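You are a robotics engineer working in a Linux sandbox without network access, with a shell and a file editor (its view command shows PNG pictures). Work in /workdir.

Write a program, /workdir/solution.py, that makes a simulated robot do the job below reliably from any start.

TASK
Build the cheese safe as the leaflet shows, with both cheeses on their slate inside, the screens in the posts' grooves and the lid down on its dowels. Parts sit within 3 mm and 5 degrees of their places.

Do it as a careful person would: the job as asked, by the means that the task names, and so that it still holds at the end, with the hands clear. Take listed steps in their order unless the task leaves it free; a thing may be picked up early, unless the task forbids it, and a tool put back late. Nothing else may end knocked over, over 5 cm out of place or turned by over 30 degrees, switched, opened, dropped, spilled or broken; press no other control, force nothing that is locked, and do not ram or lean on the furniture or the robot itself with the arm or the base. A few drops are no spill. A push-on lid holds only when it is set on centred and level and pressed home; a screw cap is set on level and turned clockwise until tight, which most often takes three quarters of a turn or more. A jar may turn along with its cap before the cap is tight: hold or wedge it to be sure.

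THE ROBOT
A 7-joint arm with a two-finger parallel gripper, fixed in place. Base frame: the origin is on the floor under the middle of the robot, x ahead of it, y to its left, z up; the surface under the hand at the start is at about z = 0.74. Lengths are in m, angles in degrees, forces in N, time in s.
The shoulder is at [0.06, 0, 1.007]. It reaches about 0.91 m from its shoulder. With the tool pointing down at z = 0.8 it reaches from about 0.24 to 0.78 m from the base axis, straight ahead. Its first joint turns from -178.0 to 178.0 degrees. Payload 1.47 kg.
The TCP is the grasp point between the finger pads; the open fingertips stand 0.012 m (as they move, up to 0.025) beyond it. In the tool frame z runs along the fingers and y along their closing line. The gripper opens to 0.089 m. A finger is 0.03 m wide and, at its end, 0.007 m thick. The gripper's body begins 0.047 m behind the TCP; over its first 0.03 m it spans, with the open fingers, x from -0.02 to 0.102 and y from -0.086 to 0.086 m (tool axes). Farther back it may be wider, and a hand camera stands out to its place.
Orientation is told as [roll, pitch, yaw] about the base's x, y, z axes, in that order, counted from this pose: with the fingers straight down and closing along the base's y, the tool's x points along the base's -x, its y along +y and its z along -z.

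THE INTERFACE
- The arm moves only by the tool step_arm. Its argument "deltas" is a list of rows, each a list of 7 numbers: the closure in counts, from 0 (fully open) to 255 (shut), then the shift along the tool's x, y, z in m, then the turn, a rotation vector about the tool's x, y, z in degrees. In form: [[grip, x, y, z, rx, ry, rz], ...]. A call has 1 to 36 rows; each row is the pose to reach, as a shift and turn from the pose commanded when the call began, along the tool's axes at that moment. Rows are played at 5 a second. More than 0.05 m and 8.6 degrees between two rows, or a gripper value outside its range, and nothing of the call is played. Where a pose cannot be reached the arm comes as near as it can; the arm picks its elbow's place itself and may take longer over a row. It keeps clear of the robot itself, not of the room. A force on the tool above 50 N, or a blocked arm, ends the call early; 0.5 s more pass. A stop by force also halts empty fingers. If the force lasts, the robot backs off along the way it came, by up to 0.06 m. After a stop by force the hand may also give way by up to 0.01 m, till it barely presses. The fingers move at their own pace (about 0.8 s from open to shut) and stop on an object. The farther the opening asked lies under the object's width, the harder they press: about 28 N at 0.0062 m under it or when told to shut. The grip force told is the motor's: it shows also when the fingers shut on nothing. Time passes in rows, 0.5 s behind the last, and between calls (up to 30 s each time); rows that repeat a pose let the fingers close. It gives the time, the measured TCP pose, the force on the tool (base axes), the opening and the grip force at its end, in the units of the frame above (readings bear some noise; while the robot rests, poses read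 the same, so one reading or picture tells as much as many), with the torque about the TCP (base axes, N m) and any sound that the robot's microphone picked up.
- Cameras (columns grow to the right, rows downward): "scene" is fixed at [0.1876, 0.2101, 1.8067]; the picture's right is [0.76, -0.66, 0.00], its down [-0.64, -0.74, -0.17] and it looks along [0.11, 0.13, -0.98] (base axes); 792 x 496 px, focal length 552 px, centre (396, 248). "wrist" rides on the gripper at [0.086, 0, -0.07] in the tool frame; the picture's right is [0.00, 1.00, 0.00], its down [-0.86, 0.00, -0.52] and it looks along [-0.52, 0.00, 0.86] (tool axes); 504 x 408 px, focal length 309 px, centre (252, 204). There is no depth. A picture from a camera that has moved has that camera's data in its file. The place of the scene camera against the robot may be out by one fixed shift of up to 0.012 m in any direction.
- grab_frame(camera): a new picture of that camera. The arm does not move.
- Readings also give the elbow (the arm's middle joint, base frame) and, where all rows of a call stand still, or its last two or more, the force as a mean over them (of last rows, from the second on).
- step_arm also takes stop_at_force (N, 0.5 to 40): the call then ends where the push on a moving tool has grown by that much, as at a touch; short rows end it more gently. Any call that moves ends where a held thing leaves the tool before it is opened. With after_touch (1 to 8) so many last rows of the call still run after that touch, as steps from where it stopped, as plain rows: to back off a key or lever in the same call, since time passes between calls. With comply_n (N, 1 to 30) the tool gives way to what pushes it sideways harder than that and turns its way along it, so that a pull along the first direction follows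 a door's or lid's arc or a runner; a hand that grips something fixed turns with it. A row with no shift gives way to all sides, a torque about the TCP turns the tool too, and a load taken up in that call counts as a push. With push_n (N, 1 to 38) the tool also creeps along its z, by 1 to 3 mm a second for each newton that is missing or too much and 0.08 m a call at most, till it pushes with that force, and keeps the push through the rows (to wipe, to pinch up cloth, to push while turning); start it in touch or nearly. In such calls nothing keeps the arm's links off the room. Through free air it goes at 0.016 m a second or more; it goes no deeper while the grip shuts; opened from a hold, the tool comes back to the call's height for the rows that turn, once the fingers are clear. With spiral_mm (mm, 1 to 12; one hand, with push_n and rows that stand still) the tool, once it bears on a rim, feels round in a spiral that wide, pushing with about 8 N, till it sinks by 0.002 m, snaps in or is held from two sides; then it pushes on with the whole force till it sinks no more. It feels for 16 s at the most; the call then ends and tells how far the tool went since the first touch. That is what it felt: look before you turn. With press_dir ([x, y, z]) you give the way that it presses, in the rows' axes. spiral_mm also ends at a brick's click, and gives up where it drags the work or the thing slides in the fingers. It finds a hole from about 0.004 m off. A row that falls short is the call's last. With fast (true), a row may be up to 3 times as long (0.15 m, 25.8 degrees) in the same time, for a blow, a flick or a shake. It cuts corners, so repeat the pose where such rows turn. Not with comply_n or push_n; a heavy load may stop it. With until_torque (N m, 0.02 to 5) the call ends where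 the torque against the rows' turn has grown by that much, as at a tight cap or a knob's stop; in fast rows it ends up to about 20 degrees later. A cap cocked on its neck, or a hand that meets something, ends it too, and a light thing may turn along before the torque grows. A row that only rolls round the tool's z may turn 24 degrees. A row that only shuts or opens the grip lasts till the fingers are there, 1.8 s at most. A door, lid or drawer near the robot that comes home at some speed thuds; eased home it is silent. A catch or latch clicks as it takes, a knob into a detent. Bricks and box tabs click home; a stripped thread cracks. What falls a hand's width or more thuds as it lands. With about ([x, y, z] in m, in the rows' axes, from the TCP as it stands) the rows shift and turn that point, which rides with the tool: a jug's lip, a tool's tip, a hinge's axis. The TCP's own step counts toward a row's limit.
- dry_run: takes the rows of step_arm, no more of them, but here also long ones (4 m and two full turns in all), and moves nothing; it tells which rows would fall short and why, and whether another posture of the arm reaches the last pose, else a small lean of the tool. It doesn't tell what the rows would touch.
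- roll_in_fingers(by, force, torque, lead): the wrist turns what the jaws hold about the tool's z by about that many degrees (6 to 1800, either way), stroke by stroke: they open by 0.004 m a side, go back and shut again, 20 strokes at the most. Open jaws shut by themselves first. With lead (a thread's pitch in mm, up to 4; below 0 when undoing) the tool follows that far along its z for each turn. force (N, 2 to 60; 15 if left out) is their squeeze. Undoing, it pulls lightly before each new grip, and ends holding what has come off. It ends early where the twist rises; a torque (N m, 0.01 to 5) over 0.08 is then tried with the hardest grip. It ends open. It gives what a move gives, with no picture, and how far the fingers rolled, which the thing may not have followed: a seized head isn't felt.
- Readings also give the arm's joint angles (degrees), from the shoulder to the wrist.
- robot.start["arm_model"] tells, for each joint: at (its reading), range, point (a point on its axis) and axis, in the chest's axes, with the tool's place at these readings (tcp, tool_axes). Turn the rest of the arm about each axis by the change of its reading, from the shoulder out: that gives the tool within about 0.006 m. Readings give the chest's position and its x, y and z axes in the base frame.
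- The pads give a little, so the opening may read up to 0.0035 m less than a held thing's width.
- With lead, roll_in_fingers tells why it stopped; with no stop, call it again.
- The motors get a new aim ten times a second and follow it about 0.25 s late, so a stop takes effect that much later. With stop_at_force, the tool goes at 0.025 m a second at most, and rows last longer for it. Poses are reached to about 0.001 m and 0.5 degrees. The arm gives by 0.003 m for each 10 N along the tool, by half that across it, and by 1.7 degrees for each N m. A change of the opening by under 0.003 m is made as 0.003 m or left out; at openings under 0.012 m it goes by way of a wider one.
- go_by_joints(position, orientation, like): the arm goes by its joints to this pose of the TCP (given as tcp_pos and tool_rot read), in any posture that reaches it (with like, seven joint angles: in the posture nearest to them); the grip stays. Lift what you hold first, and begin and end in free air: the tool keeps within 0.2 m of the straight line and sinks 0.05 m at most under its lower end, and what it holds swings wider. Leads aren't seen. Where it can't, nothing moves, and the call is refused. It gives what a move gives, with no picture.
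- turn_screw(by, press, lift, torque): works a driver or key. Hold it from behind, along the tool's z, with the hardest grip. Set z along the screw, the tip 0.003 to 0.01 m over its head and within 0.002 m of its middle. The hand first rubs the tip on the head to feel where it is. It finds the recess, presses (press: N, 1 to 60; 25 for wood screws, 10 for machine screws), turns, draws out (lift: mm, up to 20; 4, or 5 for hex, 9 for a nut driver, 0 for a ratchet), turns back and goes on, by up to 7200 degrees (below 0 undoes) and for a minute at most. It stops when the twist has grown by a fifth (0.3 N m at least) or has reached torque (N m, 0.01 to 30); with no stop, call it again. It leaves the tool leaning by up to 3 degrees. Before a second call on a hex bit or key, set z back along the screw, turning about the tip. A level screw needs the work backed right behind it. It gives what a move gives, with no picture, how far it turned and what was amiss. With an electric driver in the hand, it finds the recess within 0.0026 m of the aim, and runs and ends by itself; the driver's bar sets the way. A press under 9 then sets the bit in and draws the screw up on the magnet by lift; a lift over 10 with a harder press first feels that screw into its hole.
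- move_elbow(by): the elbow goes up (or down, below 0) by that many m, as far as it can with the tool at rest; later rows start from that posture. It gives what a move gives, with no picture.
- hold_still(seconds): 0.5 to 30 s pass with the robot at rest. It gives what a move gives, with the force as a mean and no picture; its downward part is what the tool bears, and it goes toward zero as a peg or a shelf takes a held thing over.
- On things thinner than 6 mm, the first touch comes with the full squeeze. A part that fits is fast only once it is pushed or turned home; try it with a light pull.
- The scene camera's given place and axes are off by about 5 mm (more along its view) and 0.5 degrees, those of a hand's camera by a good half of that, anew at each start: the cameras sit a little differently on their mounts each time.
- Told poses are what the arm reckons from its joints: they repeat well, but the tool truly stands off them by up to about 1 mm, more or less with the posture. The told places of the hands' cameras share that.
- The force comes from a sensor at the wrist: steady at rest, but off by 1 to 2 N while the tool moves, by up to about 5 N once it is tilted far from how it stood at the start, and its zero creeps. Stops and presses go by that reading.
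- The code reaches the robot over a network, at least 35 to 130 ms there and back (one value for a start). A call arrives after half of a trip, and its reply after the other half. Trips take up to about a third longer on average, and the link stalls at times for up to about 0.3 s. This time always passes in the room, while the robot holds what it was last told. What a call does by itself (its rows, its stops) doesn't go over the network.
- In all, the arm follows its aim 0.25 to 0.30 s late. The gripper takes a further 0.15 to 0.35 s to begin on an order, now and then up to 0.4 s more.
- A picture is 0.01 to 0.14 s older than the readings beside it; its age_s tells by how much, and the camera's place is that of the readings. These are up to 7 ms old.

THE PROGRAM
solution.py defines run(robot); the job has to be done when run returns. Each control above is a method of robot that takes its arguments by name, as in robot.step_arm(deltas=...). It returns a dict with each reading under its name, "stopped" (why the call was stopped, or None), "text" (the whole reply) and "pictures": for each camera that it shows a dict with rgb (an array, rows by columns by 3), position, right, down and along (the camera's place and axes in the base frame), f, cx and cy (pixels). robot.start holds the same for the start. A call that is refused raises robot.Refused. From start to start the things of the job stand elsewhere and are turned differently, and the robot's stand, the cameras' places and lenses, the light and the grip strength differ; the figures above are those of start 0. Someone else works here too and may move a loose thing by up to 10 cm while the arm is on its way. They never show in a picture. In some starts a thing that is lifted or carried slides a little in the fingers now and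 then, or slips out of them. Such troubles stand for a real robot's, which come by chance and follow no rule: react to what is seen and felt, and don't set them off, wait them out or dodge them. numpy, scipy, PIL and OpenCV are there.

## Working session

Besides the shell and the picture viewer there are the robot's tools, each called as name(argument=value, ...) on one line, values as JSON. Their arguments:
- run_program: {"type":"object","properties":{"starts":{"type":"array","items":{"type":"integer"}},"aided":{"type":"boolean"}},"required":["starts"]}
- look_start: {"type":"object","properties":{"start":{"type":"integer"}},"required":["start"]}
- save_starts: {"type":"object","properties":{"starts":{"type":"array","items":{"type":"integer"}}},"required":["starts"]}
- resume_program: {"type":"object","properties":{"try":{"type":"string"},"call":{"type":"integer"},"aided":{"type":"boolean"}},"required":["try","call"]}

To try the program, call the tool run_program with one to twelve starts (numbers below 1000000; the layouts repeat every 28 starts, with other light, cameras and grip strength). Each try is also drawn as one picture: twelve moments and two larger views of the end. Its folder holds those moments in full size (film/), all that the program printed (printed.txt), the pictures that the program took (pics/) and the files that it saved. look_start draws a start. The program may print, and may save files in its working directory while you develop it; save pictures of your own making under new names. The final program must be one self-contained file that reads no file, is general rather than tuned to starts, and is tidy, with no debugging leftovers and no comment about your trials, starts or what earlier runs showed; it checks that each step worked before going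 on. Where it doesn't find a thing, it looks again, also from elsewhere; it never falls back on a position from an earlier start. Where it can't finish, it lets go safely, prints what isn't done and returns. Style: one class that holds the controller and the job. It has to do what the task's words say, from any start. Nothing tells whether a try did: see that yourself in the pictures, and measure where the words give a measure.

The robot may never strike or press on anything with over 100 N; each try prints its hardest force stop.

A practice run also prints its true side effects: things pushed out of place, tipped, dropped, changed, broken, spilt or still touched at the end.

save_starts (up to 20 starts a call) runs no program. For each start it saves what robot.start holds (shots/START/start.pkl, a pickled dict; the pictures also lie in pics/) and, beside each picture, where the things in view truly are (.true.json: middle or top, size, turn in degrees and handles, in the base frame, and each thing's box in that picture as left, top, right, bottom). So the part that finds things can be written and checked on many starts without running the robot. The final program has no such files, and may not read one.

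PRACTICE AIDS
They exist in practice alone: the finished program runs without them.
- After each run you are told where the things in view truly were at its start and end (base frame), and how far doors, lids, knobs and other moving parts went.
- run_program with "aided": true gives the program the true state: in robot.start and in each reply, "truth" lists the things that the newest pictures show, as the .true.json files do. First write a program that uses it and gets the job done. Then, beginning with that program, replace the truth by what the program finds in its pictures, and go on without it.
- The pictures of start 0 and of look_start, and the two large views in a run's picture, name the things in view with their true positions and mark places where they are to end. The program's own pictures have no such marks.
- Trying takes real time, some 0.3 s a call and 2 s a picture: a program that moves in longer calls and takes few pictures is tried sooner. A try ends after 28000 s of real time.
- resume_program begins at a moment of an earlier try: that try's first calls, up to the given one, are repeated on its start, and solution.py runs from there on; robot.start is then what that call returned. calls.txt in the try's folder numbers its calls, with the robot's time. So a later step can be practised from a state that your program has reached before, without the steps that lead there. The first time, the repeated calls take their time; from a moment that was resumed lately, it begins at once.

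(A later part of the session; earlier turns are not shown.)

```bash
cd /workdir && ls && wc -l src/* && cat build.sh && cat ed.py
```

```text
base.py
build.sh
cal11.npy
col.py
coldata.pkl
coldata2.pkl
crop.py
dev.py
digest.py
dist.py
ed.py
exp1.py
exp2.py
final.py
fitlib.py
ik.py
job0.py
lay.py
m1.py
m2.py
m3.py
m4.py
m5.py
m6.py
m7.py
mont.py
moves.py
o1.txt
o2.txt
pics
proto.py
rp.py
runs
shots
show.sh
smoke.py
solution.py
src
src_v1
start0
t1.py
t10.py
t2.py
t3.py
t4.py
t5.py
t6.py
t7.py
t8.py
t9.py
tile.py
u1.py
u2.py
u3.py
u4.py
u5.py
u6.py
u7.py
u8.py
u9.py
v
w1.py
w2.py
w3.py
w4.py
  133 src/a_head.py
  203 src/b_shapes.py
  261 src/c_vision.py
  123 src/d_parts.py
  614 src/e_job.py
   21 src/y_drop.py
   58 src/z_dev.py
 1413 total
#!/bin/bash
# build.sh [final | drop "names" each "only"]
cd /workdir; cat src/[a-e]_*.py > final.py
if [ "$1" = final ]; then cp final.py solution.py
elif [ "$1" = drop ]; then (cat final.py; echo "DROP_NAMES, DROP_EACH, DROP_ONLY = '$2'.split(), $3, '$4'.split()"; cat src/y_drop.py src/z_dev.py) > solution.py
else cat final.py src/z_dev.py > solution.py; fi
python -c "import ast;ast.parse(open('solution.py').read())" && wc -l final.py
def sub(p,a,b):
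    p='/workdir/src/'+p;s=open(p).read();assert s.count(a)==1,(p,a[:60],s.count(a));open(p,'w').write(s.replace(a,b))
def between(p,a,z,b):
    p='/workdir/src/'+p;s=open(p).read();assert s.count(a)==1,(p,a[:60],s.count(a));i=s.index(a);j=s.index(z,i) if z else len(s);open(p,'w').write(s[:i]+b+s[j:])
```

```bash
cd /workdir && cat src/a_head.py src/b_shapes.py src/d_parts.py
```

```text
"""Builds the cheese safe: posts, slate, cheeses, screens and lid, in the leaflet's order.

Every part is found by laying a shape model over the wrist camera's pictures: first by its
colours, then by its edges. Poses are 4x4 matrices in the robot's base frame.
"""
from types import SimpleNamespace

import cv2
import numpy as np
from numpy.linalg import inv, norm
from scipy.ndimage import gaussian_filter1d, maximum_filter1d
from scipy.spatial import ConvexHull, KDTree
from scipy.spatial.transform import Rotation

TABLE = 0.74
SHOULDER = np.array([0.06, 0.0, 1.007])
FULL_OPENING = 0.0889
DOWN = np.diag([-1.0, 1.0, -1.0, 1.0])
CORNERS = np.array([(1, 1), (-1, 1), (-1, -1), (1, -1)])


# ---------------------------------------------------------------- poses

def pose(x=0.0, y=0.0, z=0.0, yaw=0.0, pitch=0.0, roll=0.0):
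    T = np.eye(4)
    T[:3, :3] = Rotation.from_euler("xyz", [roll, pitch, yaw], degrees=True).as_matrix()
    T[:3, 3] = x, y, z
    return T


def motion(steps):
    """Poses from rows of a shift (m) and a rotation vector (degrees)."""
    steps = np.asarray(steps, float)
    T = np.tile(np.eye(4), steps.shape[:-1] + (1, 1))
    T[..., :3, :3] = Rotation.from_rotvec(steps[..., 3:], degrees=True).as_matrix()
    T[..., :3, 3] = steps[..., :3]
    return T


def step_between(A, B):
    """Shift and rotation vector, in the axes of A, that lead from A to B."""
    D = inv(A) @ B
    return np.r_[D[:3, 3], Rotation.from_matrix(D[:3, :3]).as_rotvec(degrees=True)]


def apply(T, points):
    return points @ np.swapaxes(T[..., :3, :3], -1, -2) + T[..., None, :3, 3]


def raised(T, by):
    return pose(z=by) @ T


def at_height(T, z):
    return raised(T, z - T[2, 3])


def backed_off(tool, by):
    """The tool drawn back as nearly upward as the gap between its fingers runs."""
    way = (0, 0, 1) - tool[2, 1] * tool[:3, 1]
    return pose(*by * way / norm(way)) @ tool


def wrap(angle, period=360):
    return (angle + period / 2) % period - period / 2


def azimuth(T):
    return np.degrees(np.arctan2(T[1, 3], T[0, 3] - SHOULDER[0]))


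def radius(T):
    return np.hypot(T[0, 3] - SHOULDER[0], T[1, 3])


def heading(T):
    return np.degrees(np.arctan2(-T[0, 1], T[1, 1]))


def distance(A, B):
    return norm(A[:3, 3] - B[:3, 3])


def tilt(T):
    return np.degrees(np.arccos(min(1.0, abs(T[2, 2]))))


def twist(T):
    """Angle of the last joint for this pose of the tool."""
    return wrap(azimuth(T) - heading(T) - 180)


def stretch(T):
    """How far upper arm and forearm must span for this pose of the tool."""
    d = T[:3, 3] - 0.247 * T[:3, 2] - SHOULDER
    along = d @ T[:3, 2]
    return np.hypot(along, norm(d - along * T[:3, 2]) - 0.076)


def polar(r, bearing, z, roll=0.0, lean=0.0):
    """Tool pose by distance and bearing from the arm's axis, last joint and outward lean."""
    return pose(SHOULDER[0], yaw=bearing) @ pose(r, 0, z, pitch=-lean) @ pose(yaw=-roll - 180) @ DOWN


def line(A, B, pace):
    """Poses from A (left out) to B, at most pace m and 8 degrees apart."""
    step = step_between(A, B)
    count = int(max(1, np.ceil(norm(step[:3]) / pace), np.ceil(norm(step[3:]) / 8)))
    return list(A @ motion(np.outer(np.arange(1, count + 1) / count, step)))


def to_polar(T):
    """Radius, bearing, height, last joint and lean (a rotation vector) of a pose of the tool."""
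    upright = polar(radius(T), azimuth(T), T[2, 3], twist(T))
    return np.r_[radius(T), azimuth(T), T[2, 3], twist(T), step_between(upright, T)[3:]]


def swing(A, B):
    """Poses from A (left out) to B round the arm's axis, the last joint staying within its range."""
    def tucked_in(c):
        return np.r_[min(c[0], 0.63), c[1:4], c[4:] * 33 / max(33, norm(c[4:]))]
    a, b = to_polar(A), to_polar(B)
    stations = [a, tucked_in(a), tucked_in(b), b]
    poses = []
    for p, q in zip(stations, stations[1:]):
        d = q - p
        length = norm([d[0], d[2], np.radians(d[1]) * max(p[0], q[0])])
        count = int(np.ceil(max(length / 0.04, norm([d[1] - d[3], *d[4:]]) / 7.5)))
        for k in range(1, count + 1):
            c = p + d * k / count
            poses.append(polar(*c[:4]) @ motion(np.r_[0, 0, 0, c[4:]]))
    return poses


# ---------------------------------------------------------------- shapes

YELLOW, WOOD, GREEN, GREY, WHITE, ORANGE, DARK, FLOOR, GROOVE = range(9)
MESH = None


def ring(z, *size, at=(0.0, 0.0), count=24):
    """Points of a level circle (one size) or the corners of a level rectangle (two half sizes)."""
    angles = np.arange(count) * 2 * np.pi / count
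    xy = size[0] * np.c_[np.cos(angles), np.sin(angles)] if len(size) == 1 else CORNERS * size
    return np.c_[xy + at, np.full(len(xy), z)]


def along(a, b, spacing):
    count = int(np.ceil(norm(np.subtract(b, a)) / spacing))
    return a + np.outer((np.arange(count) + 0.5) / count, np.subtract(b, a))


def outline(corners, spacing):
    return np.vstack([along(a, b, spacing) for a, b in zip(corners, np.roll(corners, -1, 0))])


def block(colour, z0, z1, *size, at=(0.0, 0.0)):
    return colour, ring(z0, *size, at=at), ring(z1, *size, at=at)


def shape(solids, probes, holes=(), spacing=0.003, short_spacing=0.003):
    """A part made of convex solids, with the points of its edges and its colour probes.

    A solid is a colour and the rings that span it; a hole is a ring in a wooden top face.
    A probe is a colour, a weight (below 0: that colour must not be seen) and its points.
    """
    hulls = [(colour, ConvexHull(np.vstack(rings))) for colour, *rings in solids]
    planes = [np.unique(hull.equations.round(6), axis=0) for _, hull in hulls]
    rows = []

    def add_edge(a, b, first, second, colour, own):
        points = along(a, b, spacing if norm(b - a) > 0.013 else short_spacing)
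        for k, (other, _) in enumerate(hulls):
            if k != own and other == colour:
                points = points[(points @ planes[k][:, :3].T + planes[k][:, 3]).max(1) > 2e-4]
        rows.extend(np.r_[p, (b - a) / norm(b - a), first, second, colour] for p in points)

    for own, (colour, hull) in enumerate(hulls):
        normals = hull.equations[:, :3]
        for i, neighbours in enumerate(hull.neighbors):
            for j in neighbours:
                if colour is not MESH and i < j and normals[i] @ normals[j] < 0.9999:
                    a, b = hull.points[np.intersect1d(hull.simplices[i], hull.simplices[j])]
                    add_edge(a, b, normals[i], normals[j], colour, own)
    for rim in holes:
        for a, b in zip(rim, np.roll(rim, -1, 0)):
            inward = rim.mean(0) - (a + b) / 2
            for p in along(a, b, spacing / 2):
                rows.append(np.r_[p, (b - a) / norm(b - a), 0, 0, 1, 0.001 * inward / norm(inward) - (0, 0, 1), WOOD])
    rows = np.array(rows)
    return SimpleNamespace(
        points=rows[:, :3], tangents=rows[:, 3:6], faces=rows[:, 6:12].reshape(-1, 2, 3),
        colours=rows[:, 12].astype(int), planes=np.vstack(planes),
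        first_planes=np.cumsum([0] + [len(p) for p in planes[:-1]]),
        corners=np.vstack([hull.points for _, hull in hulls]), probes=probes)


def group(members):
    """One shape made of several, each given with its pose in the group."""
    starts = np.cumsum([0] + [len(m.planes) for m, _ in members])
    return SimpleNamespace(
        points=np.vstack([apply(T, m.points) for m, T in members]),
        tangents=np.vstack([m.tangents @ T[:3, :3].T for m, T in members]),
        faces=np.vstack([m.faces @ T[:3, :3].T for m, T in members]),
        colours=np.concatenate([m.colours for m, _ in members]),
        planes=np.vstack([m.planes @ inv(T) for m, T in members]),
        first_planes=np.concatenate([m.first_planes + n for (m, _), n in zip(members, starts)]),
        corners=np.vstack([apply(T, m.corners) for m, T in members]),
        probes=[(colour, weight * (0.4 if k else 1), apply(T, points))
                for k, (m, T) in enumerate(members) for colour, weight, points in m.probes])


def board_probes(half_x, half_y, z, colour, margin=0.007):
    """The colour just inside a board's outline, and none of it just outside."""
    return [(colour, 1, outline(ring(z, half_x - margin, half_y - margin), 0.02)),
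            (colour, -1, outline(ring(z / 2, half_x + 1.5 * margin, half_y + 1.5 * margin), 0.02))]


SOCKETS = CORNERS * (0.085, 0.065)
HOLDER_SOCKETS = [(x, 0.0) for x in (-0.087, -0.029, 0.029, 0.087)]
RACK_SLOTS = (-0.06, -0.02, 0.02, 0.06)
RACK_WALLS = (-0.0716, -0.04, 0.0, 0.04, 0.0716)
BOARD = 0.02
POST_BODY, POST_TOP, TENON = 0.115, 0.1275, 0.012
SCREEN_HEIGHT, RACK_FLOOR, RACK_TOP = 0.1133, 0.008, 0.028
SLATE_THICKNESS = 0.006


def base_shape():
    return shape(
        [block(WOOD, 0, BOARD, 0.1081, 0.0881)],
        board_probes(0.108, 0.088, BOARD, WOOD) + [(GREEN, -1, outline(ring(BOARD, 0.055, 0.035), 0.02))],
        [ring(BOARD, 0.0071, 0.0071, at=at) for at in SOCKETS], 0.004)


def holder_shape():
    return shape([block(WOOD, 0, BOARD, 0.115, 0.032)], board_probes(0.115, 0.032, BOARD, WOOD),
                 [ring(BOARD, 0.0077, 0.0077, at=at) for at in HOLDER_SOCKETS])


def post_shape():
    """The origin is at the shoulder, where the tenon begins."""
    ribs = [(WOOD, ring(0, 0.0044, 0.0044, at=c * 0.00765), ring(0.1095, 0.0044, 0.0044, at=c * 0.00765),
             ring(POST_BODY, 0.0026, 0.0026, at=c * 0.00775)) for c in CORNERS]
    return shape(
        ribs + [block(WOOD, 0, POST_BODY, 0.006, 0.006),
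                (WOOD, ring(POST_BODY, 0.005), ring(0.1237, 0.005), ring(POST_TOP, 0.0028)),
                (WOOD, ring(0, 0.007, 0.007), ring(-0.008, 0.007, 0.007), ring(-TENON, 0.005, 0.005))],
        [(WOOD, 1, np.vstack([along((*c * 0.007, 0.02), (*c * 0.007, 0.125), 0.021) for c in CORNERS]))],
        spacing=0.004, short_spacing=0.0015)


def screen_shape(half):
    rail, top, middle = 0.016, SCREEN_HEIGHT, half - 0.008
    stiles = [(GREEN, ring(0, 0.0065, 0.0019, at=at), ring(0.004, 0.008, 0.003, at=at),
               ring(top - 0.004, 0.008, 0.003, at=at), ring(top, 0.0065, 0.0019, at=at))
              for at in ((-middle, 0), (middle, 0))]
    frame = np.array([(-middle, 0, 0.03), (-middle, 0, top - 0.006), (middle, 0, top - 0.006), (middle, 0, 0.03)])
    return shape(
        stiles + [block(GREEN, 0, rail, half - 0.0145, 0.003), block(GREEN, top - rail, top, half - 0.0145, 0.003),
                  block(MESH, rail, top - rail, half - rail, 0.0003)],
        [(GREEN, 1, np.vstack([along(a, b, 0.012) for a, b in zip(frame, frame[1:])])),
         (GREEN, -0.5, np.vstack([along((x, 0, 0.06), (x, 0, top), 0.012) for x in (-half - 0.01, half + 0.01)]))],
        spacing=0.005, short_spacing=0.0005)


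def rack_shape():
    walls = [block(WOOD, RACK_FLOOR, RACK_TOP, 0.045, 0.0084 if abs(y) > 0.06 else 0.0167, at=(0, y)) for y in RACK_WALLS]
    return shape([block(WOOD, 0, RACK_FLOOR, 0.082, 0.080)] + walls,
                 [(YELLOW, -1, outline(ring(RACK_FLOOR, 0.076, 0.074), 0.02))])


def slate_shape():
    return shape(
        [block(GREY, 0, SLATE_THICKNESS, 0.0676, 0.0466), block(WOOD, SLATE_THICKNESS, 0.051, 0.007),
         (WOOD, ring(0.0495, 0.007), ring(0.0525, 0.009), ring(0.068, 0.009), ring(0.071, 0.006))],
        board_probes(0.068, 0.047, SLATE_THICKNESS, GREY, 0.006) + [(WOOD, 0.7, along((0, 0, 0.02), (0, 0, 0.07), 0.01))])


def cheese_probes(colour, z, inside, outside):
    return [(colour, 1, np.vstack([inside, inside * (0.4, 0.4, 1)])),
            (colour, -0.7, outside), (YELLOW, 0.3, outside * (1, 1, 0) + (0, 0, z))]


def round_shape():
    return shape([(WHITE, ring(0, 0.0195), ring(0.0026, 0.0222), ring(0.0262, 0.0222), ring(0.031, 0.0182))],
                 cheese_probes(WHITE, 0.015, ring(0.02, 0.017, count=12), ring(0.015, 0.034, count=16)))


def square_shape():
    def section(z, half):
        return np.vstack([ring(z, half, half - 0.003), ring(z, half - 0.003, half)])
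    return shape([(ORANGE, section(0, 0.018), section(0.003, 0.0205), section(0.0222, 0.0207), section(0.0252, 0.0187))],
                 cheese_probes(ORANGE, 0.013, outline(ring(0.018, 0.017, 0.017), 0.008),
                               outline(ring(0.013, 0.029, 0.029), 0.011)))


def lid_shape():
    return shape(
        [block(WOOD, 0, 0.010, 0.1077, 0.0877), (GREEN, ring(0.010, 0.0739, 0.0539), ring(0.018, 0.04, 0.02)),
         (WOOD, ring(0.023, 0.013), ring(0.0255, 0.0149), ring(0.0405, 0.0149), ring(0.0433, 0.0127))],
        board_probes(0.108, 0.088, 0.010, WOOD) + [
            (GREEN, 1.5, outline(ring(0.012, 0.067, 0.047), 0.02)), (WOOD, 1, outline(ring(0.010, 0.081, 0.061), 0.02))],
        [ring(0.010, 0.006, at=at, count=12) for at in SOCKETS], 0.004)


def finger_boxes(opening):
    """Corners of the fingers' links in the tool's frame, from the tips back."""
    gap = opening / 2
    tip = 0.025 - 0.013 * (opening / FULL_OPENING) ** 2
    levels = ((tip, gap, gap + 0.008), (tip - 0.04, gap, gap + 0.016), (tip - 0.052, gap + 0.002, gap + 0.021),
              (tip - 0.065, gap + 0.002, gap + 0.044))
    return [np.array([(x, side * y, z) for x in (-0.015, 0.015) for z, *span in pair for y in span])
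            for side in (-1, 1) for pair in zip(levels, levels[1:])]


def hand_points(opening):
    """Points all over the side of the hand that meets things first, in the tool's frame."""
    fingers = [outline(box[[k, k + 1, k + 5, k + 4]], 0.008) for box in finger_boxes(opening) for k in (0, 2)]
    palm = [outline(ring(-0.047, 0.028 * k, 0.05 * k), 0.008) for k in (0.5, 1)]
    camera = [outline(ring(-0.047, 0.018 * k, 0.02 * k, at=(0.084, 0)), 0.008) for k in (0.5, 1)]
    wrist = [ring(z, 0.06, count=48) for z in (-0.085, -0.11, -0.135, -0.16, -0.19, -0.22)]
    forearm = [ring(z, size, count=48) for z in (-0.25, -0.28, -0.31) for size in (0.06, 0.09, 0.12)]
    return np.vstack(fingers + palm + camera + wrist + forearm)


def clearance(points, model, T, margin=0.0):
    """How near each point comes to the part at T, widened by the margin (below 0: inside it)."""
    depths = apply(inv(T), points) @ model.planes[:, :3].T + model.planes[:, 3]
    return np.maximum.reduceat(depths - margin * norm(model.planes[:, :2], axis=1), model.first_planes, 1).min(1)


def displacement(model, A, B):
    """The farthest that any corner of the part moves between two poses."""
    return norm(apply(A, model.corners) - apply(B, model.corners), axis=1).max()


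# ---------------------------------------------------------------- the kit

REACH, FOLDED = 0.643, 0.2
SLIDE = 0.035
BLOCKED = 30
ON_TABLE = (0.003, 0.003, 0.0008, 0, 0, 2)


def thing(name, model, carrier=None, place=None, play=ON_TABLE):
    """Something on the table.

    carrier, place: what it stands in, and where in that it starts.
    play: how far its pose may differ from the expected one, along and about level axes.
    """
    return SimpleNamespace(name=name, model=model, carrier=carrier, place=place, play=play,
                           pose=None, home=None, seats=[], rests=[])


def part_from(item, **handling):
    """A thing that is built in.

    grasps: poses of the tool in the part's frame, each with a cost.
    widths, opening: its sizes between the pads, and the opening to come with.
    soft: whether it has to be held lightly.
    wobble: how far it may shift in the fingers, along and about the tool's axes.
    draw: the straight pull that frees it from where it stands.
    seats: its equally good places in the base's frame.
    approach, entry: heights over its seat for the first and the last look.
    push: the force that seats it; slack: how far over its seat it may then seem to stop.
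    snug: whether it goes into or onto something.
    rests: the ways in which it may lie after a fall.
    """
    vars(item).update(handling, seat=None, lost=False)
    return item


def rest(model, height, slope, attitude=np.eye(4), probes=None):
    """The shape in an attitude to what it rests on, which may be up to so high and so steep."""
    lying = group([(model, attitude)])
    lying.probes = probes or lying.probes
    return SimpleNamespace(model=lying, attitude=attitude, height=height, slope=slope)


def grasps_from_above(height, turn, leans, lift=0.0):
    return [(pose(z=height + lift * abs(lean) / 20, yaw=yaw, pitch=lean) @ DOWN, abs(lean) / 10)
            for yaw in range(0, 360, turn) for lean in sorted({*leans, *(-a for a in leans)})]


def grasps_lying(attitude, places, gap, leans):
    """Grasps on a part that lies with its top toward +x, the fingertips this gap over what it lies on."""
    heights = gap + 0.024 * np.cos(np.radians(leans)) + 0.015 * np.sin(np.radians(leans))
    return [(inv(attitude) @ pose(x, 0, z, pitch=lean) @ pose(yaw=yaw) @ DOWN, cost + k / 2)
            for k, x in enumerate(places) for lean, z in zip(leans, heights) for yaw, cost in ((180, 2), (0, 3))]


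def grasps_by_edge(half_x, half_y, thickness):
    """Pinches on the edges of a plate, for when it has fallen over."""
    return [(pose(z=thickness / 2, yaw=yaw) @ pose(0, half - 0.004, roll=-90) @ pose(pitch=lean) @ pose(yaw=flip) @ DOWN, 5)
            for yaw, half in zip(range(0, 360, 90), (half_y, half_x) * 2) for lean in (0, -25, 25) for flip in (0, 180)]


def plate_rests(model, height):
    """A plate may lie the right way up, or stand on an edge and lean either way."""
    leans = [pose(**{axis: angle}) for angle in (128, 70) for axis in ("roll", "pitch")]
    return [rest(model, height, 40)] + [rest(model, 0.03, 30, raised(T, -apply(T, model.corners)[:, 2].min())) for T in leans]


def turned(x, y, z, turn, first=0):
    return [pose(x, y, z, yaw) for yaw in range(first, first + 360, turn)]


def make_posts(holder):
    model, lying = post_shape(), pose(-POST_BODY / 2, 0, 0.012, pitch=90)
    groove, *ribs = (along((-0.052, y, 0.023), (0.052, y, 0.023), 0.01) for y in (0, -0.008, 0.008))
    probes = [(GROOVE, 1.5, groove), (GROOVE, -1, np.vstack(ribs)), (WOOD, 1.5, np.vstack(ribs))]
    grooves = np.vstack([along((x, y, 0.02), (x, y, 0.11), 0.015) for x, y, _ in ring(0, 0.009, count=4)])
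    rests = [rest(model, 0.03, 15, lying, probes), rest(model, 0.034, 20, probes=model.probes + [(GROOVE, 0.5, grooves)])]
    return [part_from(
        thing("post", model, holder, pose(*at, BOARD), (0.0015, 0.0015, 0.0003, 0.5, 0.5, 1)),
        grasps=grasps_from_above(0.091, 90, (0, 8, 16)) + grasps_lying(lying, (0.025, 0.04, 0, -0.025), 0.003, (0, 30, 45)),
        widths=(0.024,), opening=0.042, soft=False, wobble=(0.0015, 0.0007, 0.001, 0.3, 1, 0.7), draw=0.018,
        approach=0.02 + SLIDE, entry=0.017, push=8, slack=0.0023, snug=True, rests=rests) for at in HOLDER_SOCKETS]


def make_slate():
    model = slate_shape()
    return part_from(
        thing("slate", model), grasps=grasps_from_above(0.067, 90, (0, 15)) + grasps_by_edge(0.068, 0.047, SLATE_THICKNESS),
        widths=(0.018, SLATE_THICKNESS), opening=0.045, soft=False, wobble=(0.002, 0.001, 0.001, 0.7, 1.5, 3), draw=0.02,
        seats=turned(0, 0, BOARD, 180), approach=POST_TOP + 0.02, entry=0.012, push=4, slack=0.0025, snug=False,
        rests=plate_rests(model, 0.07))


def make_cheese(name, model, colour, width, x, turn):
    height = model.corners[:, 2].max()
    lying = pose(-height / 2, 0, width / 2, pitch=90)
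    grasps = (grasps_from_above(0.026, turn, (0, 12, 24), 0.003) + grasps_lying(lying, (0,), 0.01, (0,))
              + grasps_by_edge(0.016, 0.016, height))
    probes = cheese_probes(colour, 0.02, outline(ring(0.028, 0.009, 0.016), 0.008), outline(ring(0.02, 0.028, 0.034), 0.012))
    return part_from(
        thing(name, model), grasps=grasps,
        widths=(width, height), opening=0.058, soft=True, wobble=(0.002, 0.001, 0.001, 1, 1.5, 1), draw=0.02,
        seats=turned(x, 0, BOARD + SLATE_THICKNESS, turn), approach=0.085, entry=0.012, push=3, slack=0.0025, snug=False,
        rests=[rest(model, 0.06, 25), rest(model, 0.04, 20, lying, probes)])


def make_screen(name, model, rack, slot):
    return part_from(
        thing(name, model, rack, pose(0, slot, RACK_FLOOR), (0.003, 0.001, 0.0003, 0.7, 0.1, 0.5)),
        grasps=grasps_from_above(SCREEN_HEIGHT - 0.011, 180, (0, 12)),
        widths=(0.006,), opening=0.022, soft=False, wobble=(0.001, 0.0006, 0.0004, 0.3, 0.5, 0.5), draw=0.026,
        approach=POST_TOP + 0.025, entry=POST_TOP + 0.005, push=10, slack=0.008, snug=True,
        rests=[rest(model, 0.04, 35)])


def make_lid():
    model = lid_shape()
    return part_from(
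        thing("lid", model), grasps=grasps_from_above(0.045, 30, (0, 8, 16, 24, 32), 0.003) + grasps_by_edge(0.108, 0.088, 0.01),
        widths=(0.03, 0.01), opening=0.06, soft=False, wobble=(0.002, 0.001, 0.001, 0.7, 1.5, 2), draw=0.02,
        seats=turned(0, 0, BOARD + POST_BODY, 180), approach=0.02 + SLIDE, entry=0.017, push=12, slack=0.0023, snug=True,
        rests=plate_rests(model, 0.16))
```

```bash
cd /workdir && sed -n 1,420p src/e_job.py
```

```text
class CheeseSafeBuilder:
    """Drives the arm and does the job. A step that goes wrong raises RuntimeError and is tried again."""

    def __init__(self, robot):
        self.robot = robot
        self.rng = np.random.default_rng(0)
        self.correction, self.calibrated = np.eye(4), False
        self.closure = 0
        self.held = self.in_hand = None
        self.note(robot.start)
        self.aim = self.tool

        self.base = thing("base", base_shape(), play=(0.0015, 0.0015, 0, 0, 0, 0.7))
        self.holder = thing("post holder", holder_shape())
        self.rack = thing("screen rack", rack_shape())
        self.posts = make_posts(self.holder)
        self.slate = make_slate()
        self.cheeses = [make_cheese("round cheese", round_shape(), WHITE, 0.044, -0.038, 30),
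                        make_cheese("square cheese", square_shape(), ORANGE, 0.042, 0.038, 90)]
        kinds = [("short screen", screen_shape(0.058))] * 2 + [("long screen", screen_shape(0.078))] * 2
        self.screens = [make_screen(*kind, self.rack, slot) for kind, slot in zip(kinds, RACK_SLOTS)]
        self.lid = make_lid()
        self.parts = [*self.posts, self.slate, *self.cheeses, *self.screens, self.lid]
        self.things = [self.base, self.holder, self.rack, *self.parts]

    # ------------------------------------------------------------ arm

    def note(self, reply):
        self.reading = reply
        roll, pitch, yaw = reply["tool_rot"]
        self.tool = pose(*reply["tcp_pos"], yaw, pitch, roll) @ DOWN
        if self.held:
            self.held.pose = self.tool @ self.in_hand

    def play(self, poses, **options):
        """Sends the tool through the poses; tells whether it got to the last one."""
        for first in range(0, len(poses), 20):
            batch = poses[first:first + 20]
            rows = [[self.closure, *map(float, step_between(self.aim, T))] for T in batch]
            self.note(self.robot.step_arm(deltas=rows, **options))
            if self.reading["stopped"] or "out of reach" in self.reading["text"]:
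                self.aim = self.tool
                return False
            miss = step_between(batch[-1], self.tool)
            self.aim = batch[-1] @ motion(0.3 * miss) if norm(miss[:3]) < 0.002 else batch[-1]
        return True

    def reachable(self, T):
        """The pose, leaned outward about the held part's foot as far as the arm's reach demands."""
        pivot = pose(*(T @ self.in_hand if self.held else T)[:3, 3], azimuth(T))
        for lean in np.arange(0, 45, 0.25):
            leaned = pivot @ pose(pitch=-lean) @ inv(pivot) @ T
            if stretch(leaned) < REACH:
                break
        return leaned

    def within_reach(self, poses):
        eased = [self.aim]
        for T in poses:
            eased += line(eased[-1], self.reachable(T), 0.048)
        return eased[1:]

    def follow(self, poses):
        """A move through free air, ending at rest."""
        if not self.play(self.within_reach(poses + poses[-1:])):
            raise RuntimeError(f"the arm was stopped ({self.reading['stopped'] or 'out of reach'})")

    def move(self, T, pace=0.03):
        self.follow(line(self.aim, T, pace))

    def feel(self, T, force):
        """A slow move that ends at a touch; tells whether it got all the way."""
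        return self.play(self.within_reach(line(self.aim, T, 0.01)), stop_at_force=force)

    def safe_height(self, T):
        """The height at which the tool, turned as in T, and its load pass over everything."""
        top = max([apply(t.pose, t.model.corners)[:, 2].max() for t in self.others(self.held)] + [TABLE + 0.15])
        points = hand_points(0)
        if self.held:
            points = np.vstack([points, apply(self.in_hand, self.held.model.corners)])
        return top + (SLIDE if self.held else 0.025) - (points @ T[2, :3]).min()

    def keep_elbow_up(self):
        if abs(self.reading["joint angles"][2]) > 20:
            self.note(self.robot.move_elbow(by=0.3))

    def travel(self, goal):
        """Up, round and down to the goal, or straight there if it is close by."""
        step = step_between(self.aim, goal)
        if norm((goal - self.aim)[:2, 3]) < 0.012 and norm(step[3:]) < 10:
            return self.move(goal)
        self.keep_elbow_up()
        height = max(self.safe_height(self.aim), self.safe_height(goal))
        up, over = (at_height(T, max(height, T[2, 3])) for T in (self.aim, goal))
        self.follow(line(self.aim, up, 0.025) + swing(up, over) + line(over, goal, 0.03))

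    def unwind(self, T):
        """Goes to a pose high over the table by the joints, ending with the elbow up."""
        angles = Rotation.from_matrix((T @ DOWN)[:3, :3]).as_euler("xyz", degrees=True)
        self.note(self.robot.go_by_joints(position=T[:3, 3].tolist(), orientation=angles.tolist(),
                                          like=[float(azimuth(T)), 10, 0, 90, 0, 80, float(twist(T))]))
        self.aim = self.tool

    def set_opening(self, opening):
        """The fingers go to this opening during the next move."""
        self.closure = int(np.clip(round(255 * (1 - opening / FULL_OPENING)), 0, 255))

    def grip(self, opening):
        self.set_opening(opening)
        self.play([self.aim])

    def holding(self):
        """Whether the part is still between the fingers."""
        opening, force = self.reading["opening"], self.reading["gripper_force"]
        if self.held and (force < 1 or all(abs(opening - width) > 0.004 for width in self.held.widths)):
            self.held = None
        return self.held is not None

    # ------------------------------------------------------------ eyes

    def look(self):
        picture = self.robot.grab_frame(camera="wrist")["pictures"]["wrist"]
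        return make_view(picture, self.tool, self.reading["opening"], self.correction)

    def members(self, carrier):
        return [t for t in self.things if t.carrier is carrier]

    def others(self, *left_out):
        return [t for t in self.things if t.pose is not None and not any(t is u for u in left_out)]

    def room(self, points, part):
        """How near the points come to each thing but this part."""
        return np.array([clearance(points, t.model, t.pose).min() if norm(t.pose[:3, 3] - points[0]) < 0.45 else 1
                         for t in self.others(part)])

    def shape_of(self, item, whole):
        """The shape to look for, and the things in it: holder and rack always go with what they hold."""
        members = self.members(item) if whole or item is not self.base else []
        places = [m.place if item.pose is None else inv(item.pose) @ m.pose for m in members]
        return group([(item.model, np.eye(4)), *zip((m.model for m in members), places)]), [item, *members]

    def settle(self, item, T):
        """Takes T as the item's pose; what stands in it goes along."""
        for member in self.members(item):
            member.pose = T @ (member.place if item.pose is None else inv(item.pose) @ member.pose)
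        item.pose = T

    def match(self, item, starts, views, spread, axes=None, whole=False):
        """The best edge fit of the item from any of the starting poses, and the share of edges found."""
        model, own = self.shape_of(item, whole)
        others = [(t.model, t.pose) for t in self.others(*own) if distance(t.pose, starts[0]) < 0.3]
        if axes is None:
            axes = pose(*starts[0][:3, 3], heading(starts[0]))
        return max((fit(model, T, views, spread, self.rng, others, axes) for T in starts), key=lambda f: f[1])

    def confirm(self, item, views, play=None):
        """Whether the item is seen about where it was; its pose is brought up to date, at the same height."""
        T, share = self.match(item, [item.pose], views, play or item.play)
        if share < 0.5 or (item is not self.base and share + colour_score(item.model, T[None], views)[0] < 1.05):
            return False
        ray = sum((T - view.camera)[:3, 3] for view in views)
        self.settle(item, pose(*ray * (item.pose - T)[2, 3] / ray[2]) @ T)
        return True

    def sightings(self, item, views, near):
        """Yields fits of the item: at its known places, flat on the table, and in any way it may have fallen."""
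        rests = [rest(self.shape_of(item, whole=True)[0], 0, 0)]
        if item.home is not None:
            rests += item.rests
            for T in (item.home, self.base.pose @ item.seats[0]):
                yield self.match(item, [T], views, item.play)
        centre, span, count = ((0.3, 0.3), 0.6, 80000) if near is None else (near[:2, 3], 0.14, 40000)
        for way in rests:
            def possible(poses):
                cores = apply(poses @ way.attitude, np.array([(0, 0, 0.005)]))[:, 0]
                room = [clearance(cores, t.model, t.pose, 0.008) > 0 for t in self.others(item, *self.members(item))]
                return np.all([norm(cores[:, :2] - SHOULDER[:2], axis=1) < 0.9, *room], 0)
            free = way.height > 0
            spans = (span, span, way.height / 2 + 0.005 * free, way.slope, way.slope, 180)
            spread = (0.005, 0.005, 0.004 * free, 4 * free, 4 * free, 4)
            for guess in search(way.model, pose(*centre, TABLE + way.height / 2), views, spans, self.rng, count, possible):
                level = pose(*guess[:3, 3], heading(guess))
                starts = [T @ pose(yaw=yaw) @ way.attitude for T in [level, guess][:1 + free] for yaw in (0, 25, -25, 90, 180)]
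                T, share = self.match(item, starts, views, spread, level, whole=True)
                if free:
                    T, share = self.match(item, [T, T @ pose(z=0.007, roll=180)], views, spread, level)
                if not free or self.may_lie(item, T):
                    colour = colour_score(way.model, (T @ inv(way.attitude))[None], views)[0]
                    yield T, share - 0.08 * free - max(0.0, 0.75 - colour)

    def may_lie(self, part, T):
        """Whether the part at T would rest on something without sinking into it."""
        points = apply(T, part.model.points)
        return -0.004 < min(points[:, 2].min() - TABLE, *self.room(points, part)) < 0.006

    def discover(self, item, views, near=None):
        """Looks for an item all over the views, or within a hand's length of a pose."""
        T, share = None, 0.53 if self.calibrated else 0.35
        for sighting in self.sightings(item, views, near):
            if sighting[1] > share + 0.03:
                T, share = sighting
            if share > 0.8:
                break
        if T is None:
            return False
        if item.pose is not None and item is self.base and abs(wrap(heading(T) - heading(item.pose))) > 90:
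            T = T @ pose(yaw=180)
        item.carrier = None
        self.settle(item, T)
        return True

    def overhead(self, r, bearing):
        """A view straight down from high over the table."""
        goal = polar(np.clip(r - 0.04, 0.36, 0.6), bearing, 1.11, lean=28)
        if abs(self.reading["joint angles"][4]) > 45:
            self.move(at_height(self.aim, 1.08))
            self.unwind(goal)
        else:
            self.travel(goal)
        return self.look()

    def look_round(self, T):
        """Views of a place from above and from both sides."""
        if not self.held:
            self.set_opening(FULL_OPENING)
        views = [self.overhead(radius(T), azimuth(T))]
        height = max(0.98, self.safe_height(DOWN))
        for roll in (-100, 100):
            self.travel(polar(np.clip(radius(T), 0.34, 0.63), azimuth(T), height, roll) @ pose(0.07))
            views.append(self.look())
        return views

    def sweep(self, r=0.55, bearings=(92, 62, 32, 2, -28)):
        return [self.overhead(r, bearing) for bearing in bearings]

    def find(self, item):
        """Looks for an item round its last place, then over the whole table from two distances."""
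        def seen_closely():
            return item.pose is not None and self.discover(item, self.look_round(item.pose), item.pose)
        sweeps = ((0.48, (-25, -5, 15, 35, 55, 75, 95)), (0.64, (105, 85, 65, 45, 25, 5, -15)))
        if not (seen_closely() or any(self.discover(item, self.sweep(*sweep)) and seen_closely() for sweep in sweeps)):
            raise LookupError(f"the {item.name} is nowhere to be seen")

    def survey(self):
        """Finds the base, corrects the camera's place on it, and then finds the rest."""
        self.set_opening(FULL_OPENING)
        self.unwind(polar(0.51, 92, 1.11, lean=28))
        views = self.sweep()
        if not self.discover(self.base, views):
            self.find(self.base)
        views += self.calibrate(views)
        for item in (self.lid, self.rack, self.slate, self.holder, *self.cheeses):
            if not self.discover(item, views[:5]):
                self.find(item)

    def calibrate(self, earlier):
        """Views the base from three sides, for the camera's true place and for the side with the label."""
        views = []
        for yaws, out, height in (((90, 70, 110), 0.07, 0.97), ((0, 180), 0.04, 0.93), ((-90, -70, -110), 0.07, 0.97)):
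            choices = [at_height(self.base.pose, height) @ pose(yaw=yaw) @ pose(out, yaw=180) @ DOWN for yaw in yaws]
            self.travel(min(choices, key=lambda T: max(abs(twist(T)), 160)))
            views.append(self.look())
        self.correction, self.base.pose, used = camera_correction(self.base.model, self.base.pose, earlier + views, self.rng)
        if used < 3:
            raise LookupError("the base isn't seen clearly")
        self.calibrated = True
        for view in earlier + views:
            view.camera = view.told @ self.correction
        self.base.pose = max((self.base.pose @ pose(yaw=yaw) for yaw in (0, 180)),
                             key=lambda T: label_score(T, earlier + views))
        return views

    def sight(self, part, view):
        """Whether the view agrees with a part that isn't held being about where it was."""
        points, eye = apply(part.pose, part.model.points), view.camera[:3, 3]
        if not part.carrier and np.any([hidden(points, eye, t.model, t.pose) for t in self.others(part)], 0).mean() > 0.5:
            return True
        if part.carrier and not self.confirm(part.carrier, [view]) and part.carrier is not self.base:
            return self.discover(part.carrier, [view], part.carrier.pose) and self.confirm(part, [view])
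        return self.confirm(part, [view])

    def sight_held(self):
        """Measures how the part sits in the fingers, and where the base is."""
        if not self.holding():
            raise RuntimeError("it slipped out")
        part, view = self.held, self.look()
        T, share = self.match(part, [part.pose], [view], part.wobble, view.tool)
        slides = [raised(part.pose, -s) for s in np.arange(0.004, SLIDE + 0.005, 0.005)]
        slid, slid_share = self.match(part, slides, [view], np.add(part.wobble, (0, 0, 0.002, 0, 0, 0)), view.tool)
        if slid_share > share + 0.06:
            T, share = slid, slid_share
        if share < 0.6:
            swung = [view.tool @ pose(z=0.012, pitch=a) @ pose(z=-0.012) @ self.in_hand for a in range(-32, 33, 4)]
            T, share = max((T, share), self.match(part, swung, [view], np.multiply(part.wobble, 2), view.tool), key=lambda f: f[1])
        if share > 0.5:
            part.pose, self.in_hand = T, inv(view.tool) @ T
        self.sight_base(part, view)
        return share > 0.5

    def sight_base(self, part, view):
        """Posts and screens are lined up with the base as seen in the same view; other parts hide it."""
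        if part.snug and part is not self.lid:
            self.confirm(self.base, [view])

    def refind_base(self, views):
        if not (self.confirm(self.base, views, (0.005, 0.005, 0, 0, 0, 2)) or self.discover(self.base, views, self.base.pose)):
            self.find(self.base)

    # ------------------------------------------------------------ handling

    def effort(self, tool, part, rise):
        """How awkward a pose of the tool is: for the arm's reach, for its wrist, and for lack of room."""
        lean = np.degrees(np.arccos(np.clip(-tool[2, 2], -1, 1)))
        cost = 500 * max(0.0, stretch(raised(tool, rise)) - REACH, FOLDED - stretch(tool))
        cost += (twist(tool) / 180) ** 2 + max(0.0, abs(twist(tool)) - 160 + lean / 3) + (lean / 50) ** 4
        points = apply(tool, hand_points(part.opening))
        room = self.room(points, part)
        cost += 4 * (np.maximum(0, 1 - room / 0.008) ** 2).sum() + BLOCKED * (room.min() < 0)
        return cost + 2000 * max(0.0, TABLE + 0.003 - points[:, 2].min())

    def best_seat(self, part, grasp):
        return min(((self.effort(self.base.pose @ seat @ grasp, part, part.entry / 2), k)
                    for k, seat in enumerate(part.seats)))

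    def choose_grasp(self, part):
        """The grasp that suits both taking the part and putting it in its place."""
        options = sorted(((cost + self.effort(part.pose @ grasp, part, 0.01) + norm(step_between(self.aim, part.pose @ grasp)[3:]) / 400, k)
                          for k, (grasp, cost) in enumerate(part.grasps)))
        _, k = min(options[:10], key=lambda o: o[0] + min(BLOCKED, self.best_seat(part, part.grasps[o[1]][0])[0]))
        grasp = part.grasps[k][0]
        if self.room(apply(part.pose @ grasp, hand_points(part.opening)), part).min() < -0.002:
            raise LookupError(f"the hand has no room to take the {part.name}")
        return grasp

    def approach(self, part):
        """Brings the open hand over the part and follows it until it is seen to stay; gives the grasp."""
        for _ in range(5):
            if part.lost:
                self.find(part)
            before, grasp = part.pose, self.choose_grasp(part)
            self.set_opening(part.opening)
            self.travel(backed_off(part.pose @ grasp, 0.07))
            part.lost = not self.sight(part, self.look())
            if not part.lost and distance(before, part.pose) < 0.008:
                return grasp
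        raise RuntimeError("it doesn't stay in view")

    def take(self, part):
        """Grips the part and draws it from where it stands."""
        grasp = self.approach(part)
        if "screen" in part.name and tilt(part.pose) < 3 and stretch(part.pose @ grasp) > REACH + 0.008:
            self.bring_nearer(part)
        else:
            before = part.pose
            self.move(backed_off(part.pose @ grasp, 0.055))
            if not self.feel(part.pose @ grasp, 5) and distance(self.tool, part.pose @ grasp) > 0.004:
                part.grasps = [(g, cost + 4 * (g is grasp)) for g, cost in part.grasps]
                raise RuntimeError("the fingers met something")
            if part.place is None and not (self.sight(part, self.look()) and distance(before, part.pose) < 0.003):
                raise RuntimeError("it has moved")
        self.close_on(part, part.pose)
        if not self.feel(raised(self.aim, part.draw), 15) and self.holding():
            self.feel(raised(self.aim, part.draw), 25)
        part.carrier = None
        if not self.holding():
            raise RuntimeError("it slipped out")

    def close_on(self, part, T):
        self.in_hand = inv(self.tool) @ T
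        width = part.widths[-1 if abs(self.in_hand[1, 2]) > 0.7 else 0]
        self.grip(width - 0.0018 if part.soft else 0)
        self.held = part
        if not self.holding():
            raise RuntimeError("the fingers didn't get it")

    def bring_nearer(self, screen):
        """Pinches a screen that is out of upright reach, stands it on a nearer wall of the rack, and
        slides the fingers down over it."""
        upright = min((grasp for grasp, _ in screen.grasps if tilt(grasp) < 1), key=lambda g: abs(twist(screen.pose @ g)))
        top = screen.pose @ pose(z=SCREEN_HEIGHT) @ pose(*-upright[:3, 3]) @ upright
        pinches = [top @ pose(roll=side * lean) @ pose(z=-0.018) for lean in range(35) for side in (1, -1)]
        pinch = next((T for T in pinches if stretch(raised(T, 0.03)) < REACH), None)
        stands = [self.rack.pose @ pose(0, y, RACK_TOP, heading(inv(self.rack.pose) @ screen.pose)) for y in RACK_WALLS]
        stands = [T for T in stands if stretch(T @ upright) < REACH - 0.004]
        if pinch is None or not stands:
            raise LookupError(f"the {screen.name} is out of reach")
        stand = min(stands, key=lambda T: distance(T, screen.pose))
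        self.move(raised(pinch, 0.03))
        if not self.feel(pinch, 5) and distance(self.tool, pinch) > 0.003:
            raise RuntimeError("the fingers met something")
        self.close_on(screen, pinch @ pose(z=0.018) @ DOWN @ pose(z=-SCREEN_HEIGHT))
        self.move(raised(pinch, 0.03), 0.005)
        screen.carrier = None
        hold = stand @ upright @ pose(z=-0.029)
        self.move(raised(hold, 0.012), 0.012)
        self.feel(raised(hold, -0.005), 3)
        if not self.holding():
            raise RuntimeError("it slipped out")
        self.held, screen.pose = None, stand
        self.grip(0.013)
        self.move(stand @ upright, 0.01)

    def open_spots(self):
        """The places within easy reach, between the things on the table, that have most room round them."""
        known = [t.pose for t in self.others(self.held)] + [part.home for part in self.parts]
        spots = np.unique([(*np.round((a + b)[:2, 3] / 0.06) * 0.03, TABLE) for a in known for b in known], axis=0)
        room = np.min([clearance(spots, t.model, at_height(t.pose, TABLE)) for t in self.others(self.held)], 0)
        far_off = np.maximum(0, abs(norm(spots[:, :2] - SHOULDER[:2], axis=1) - 0.48) - 0.1)
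        return [pose(*spot) for spot in spots[np.argsort(far_off - room)[:6]]]

    def set_aside(self, part):
        """Lays down a part that can't be built in as it is held, tipping it toward the way it is best taken."""
        up = (self.in_hand @ inv(part.rests[0].attitude))[:3, 2]
        angle = min(62, np.degrees(np.arccos(np.clip(-up[2], -1, 1))))
        axis = np.cross(-up if up[0] < -0.8 else up, (0, 0, -1))
        tip = motion(np.r_[0, 0, 0, angle * axis / (norm(axis) + 1e-9)])
        points = np.vstack([hand_points(part.opening), apply(self.in_hand, part.model.corners)])
        tip = pose(*-(tip @ self.in_hand)[:2, 3], -apply(tip, points)[:, 2].max()) @ tip
        tool = min((polar(radius(spot), azimuth(spot), TABLE, roll) @ tip
```

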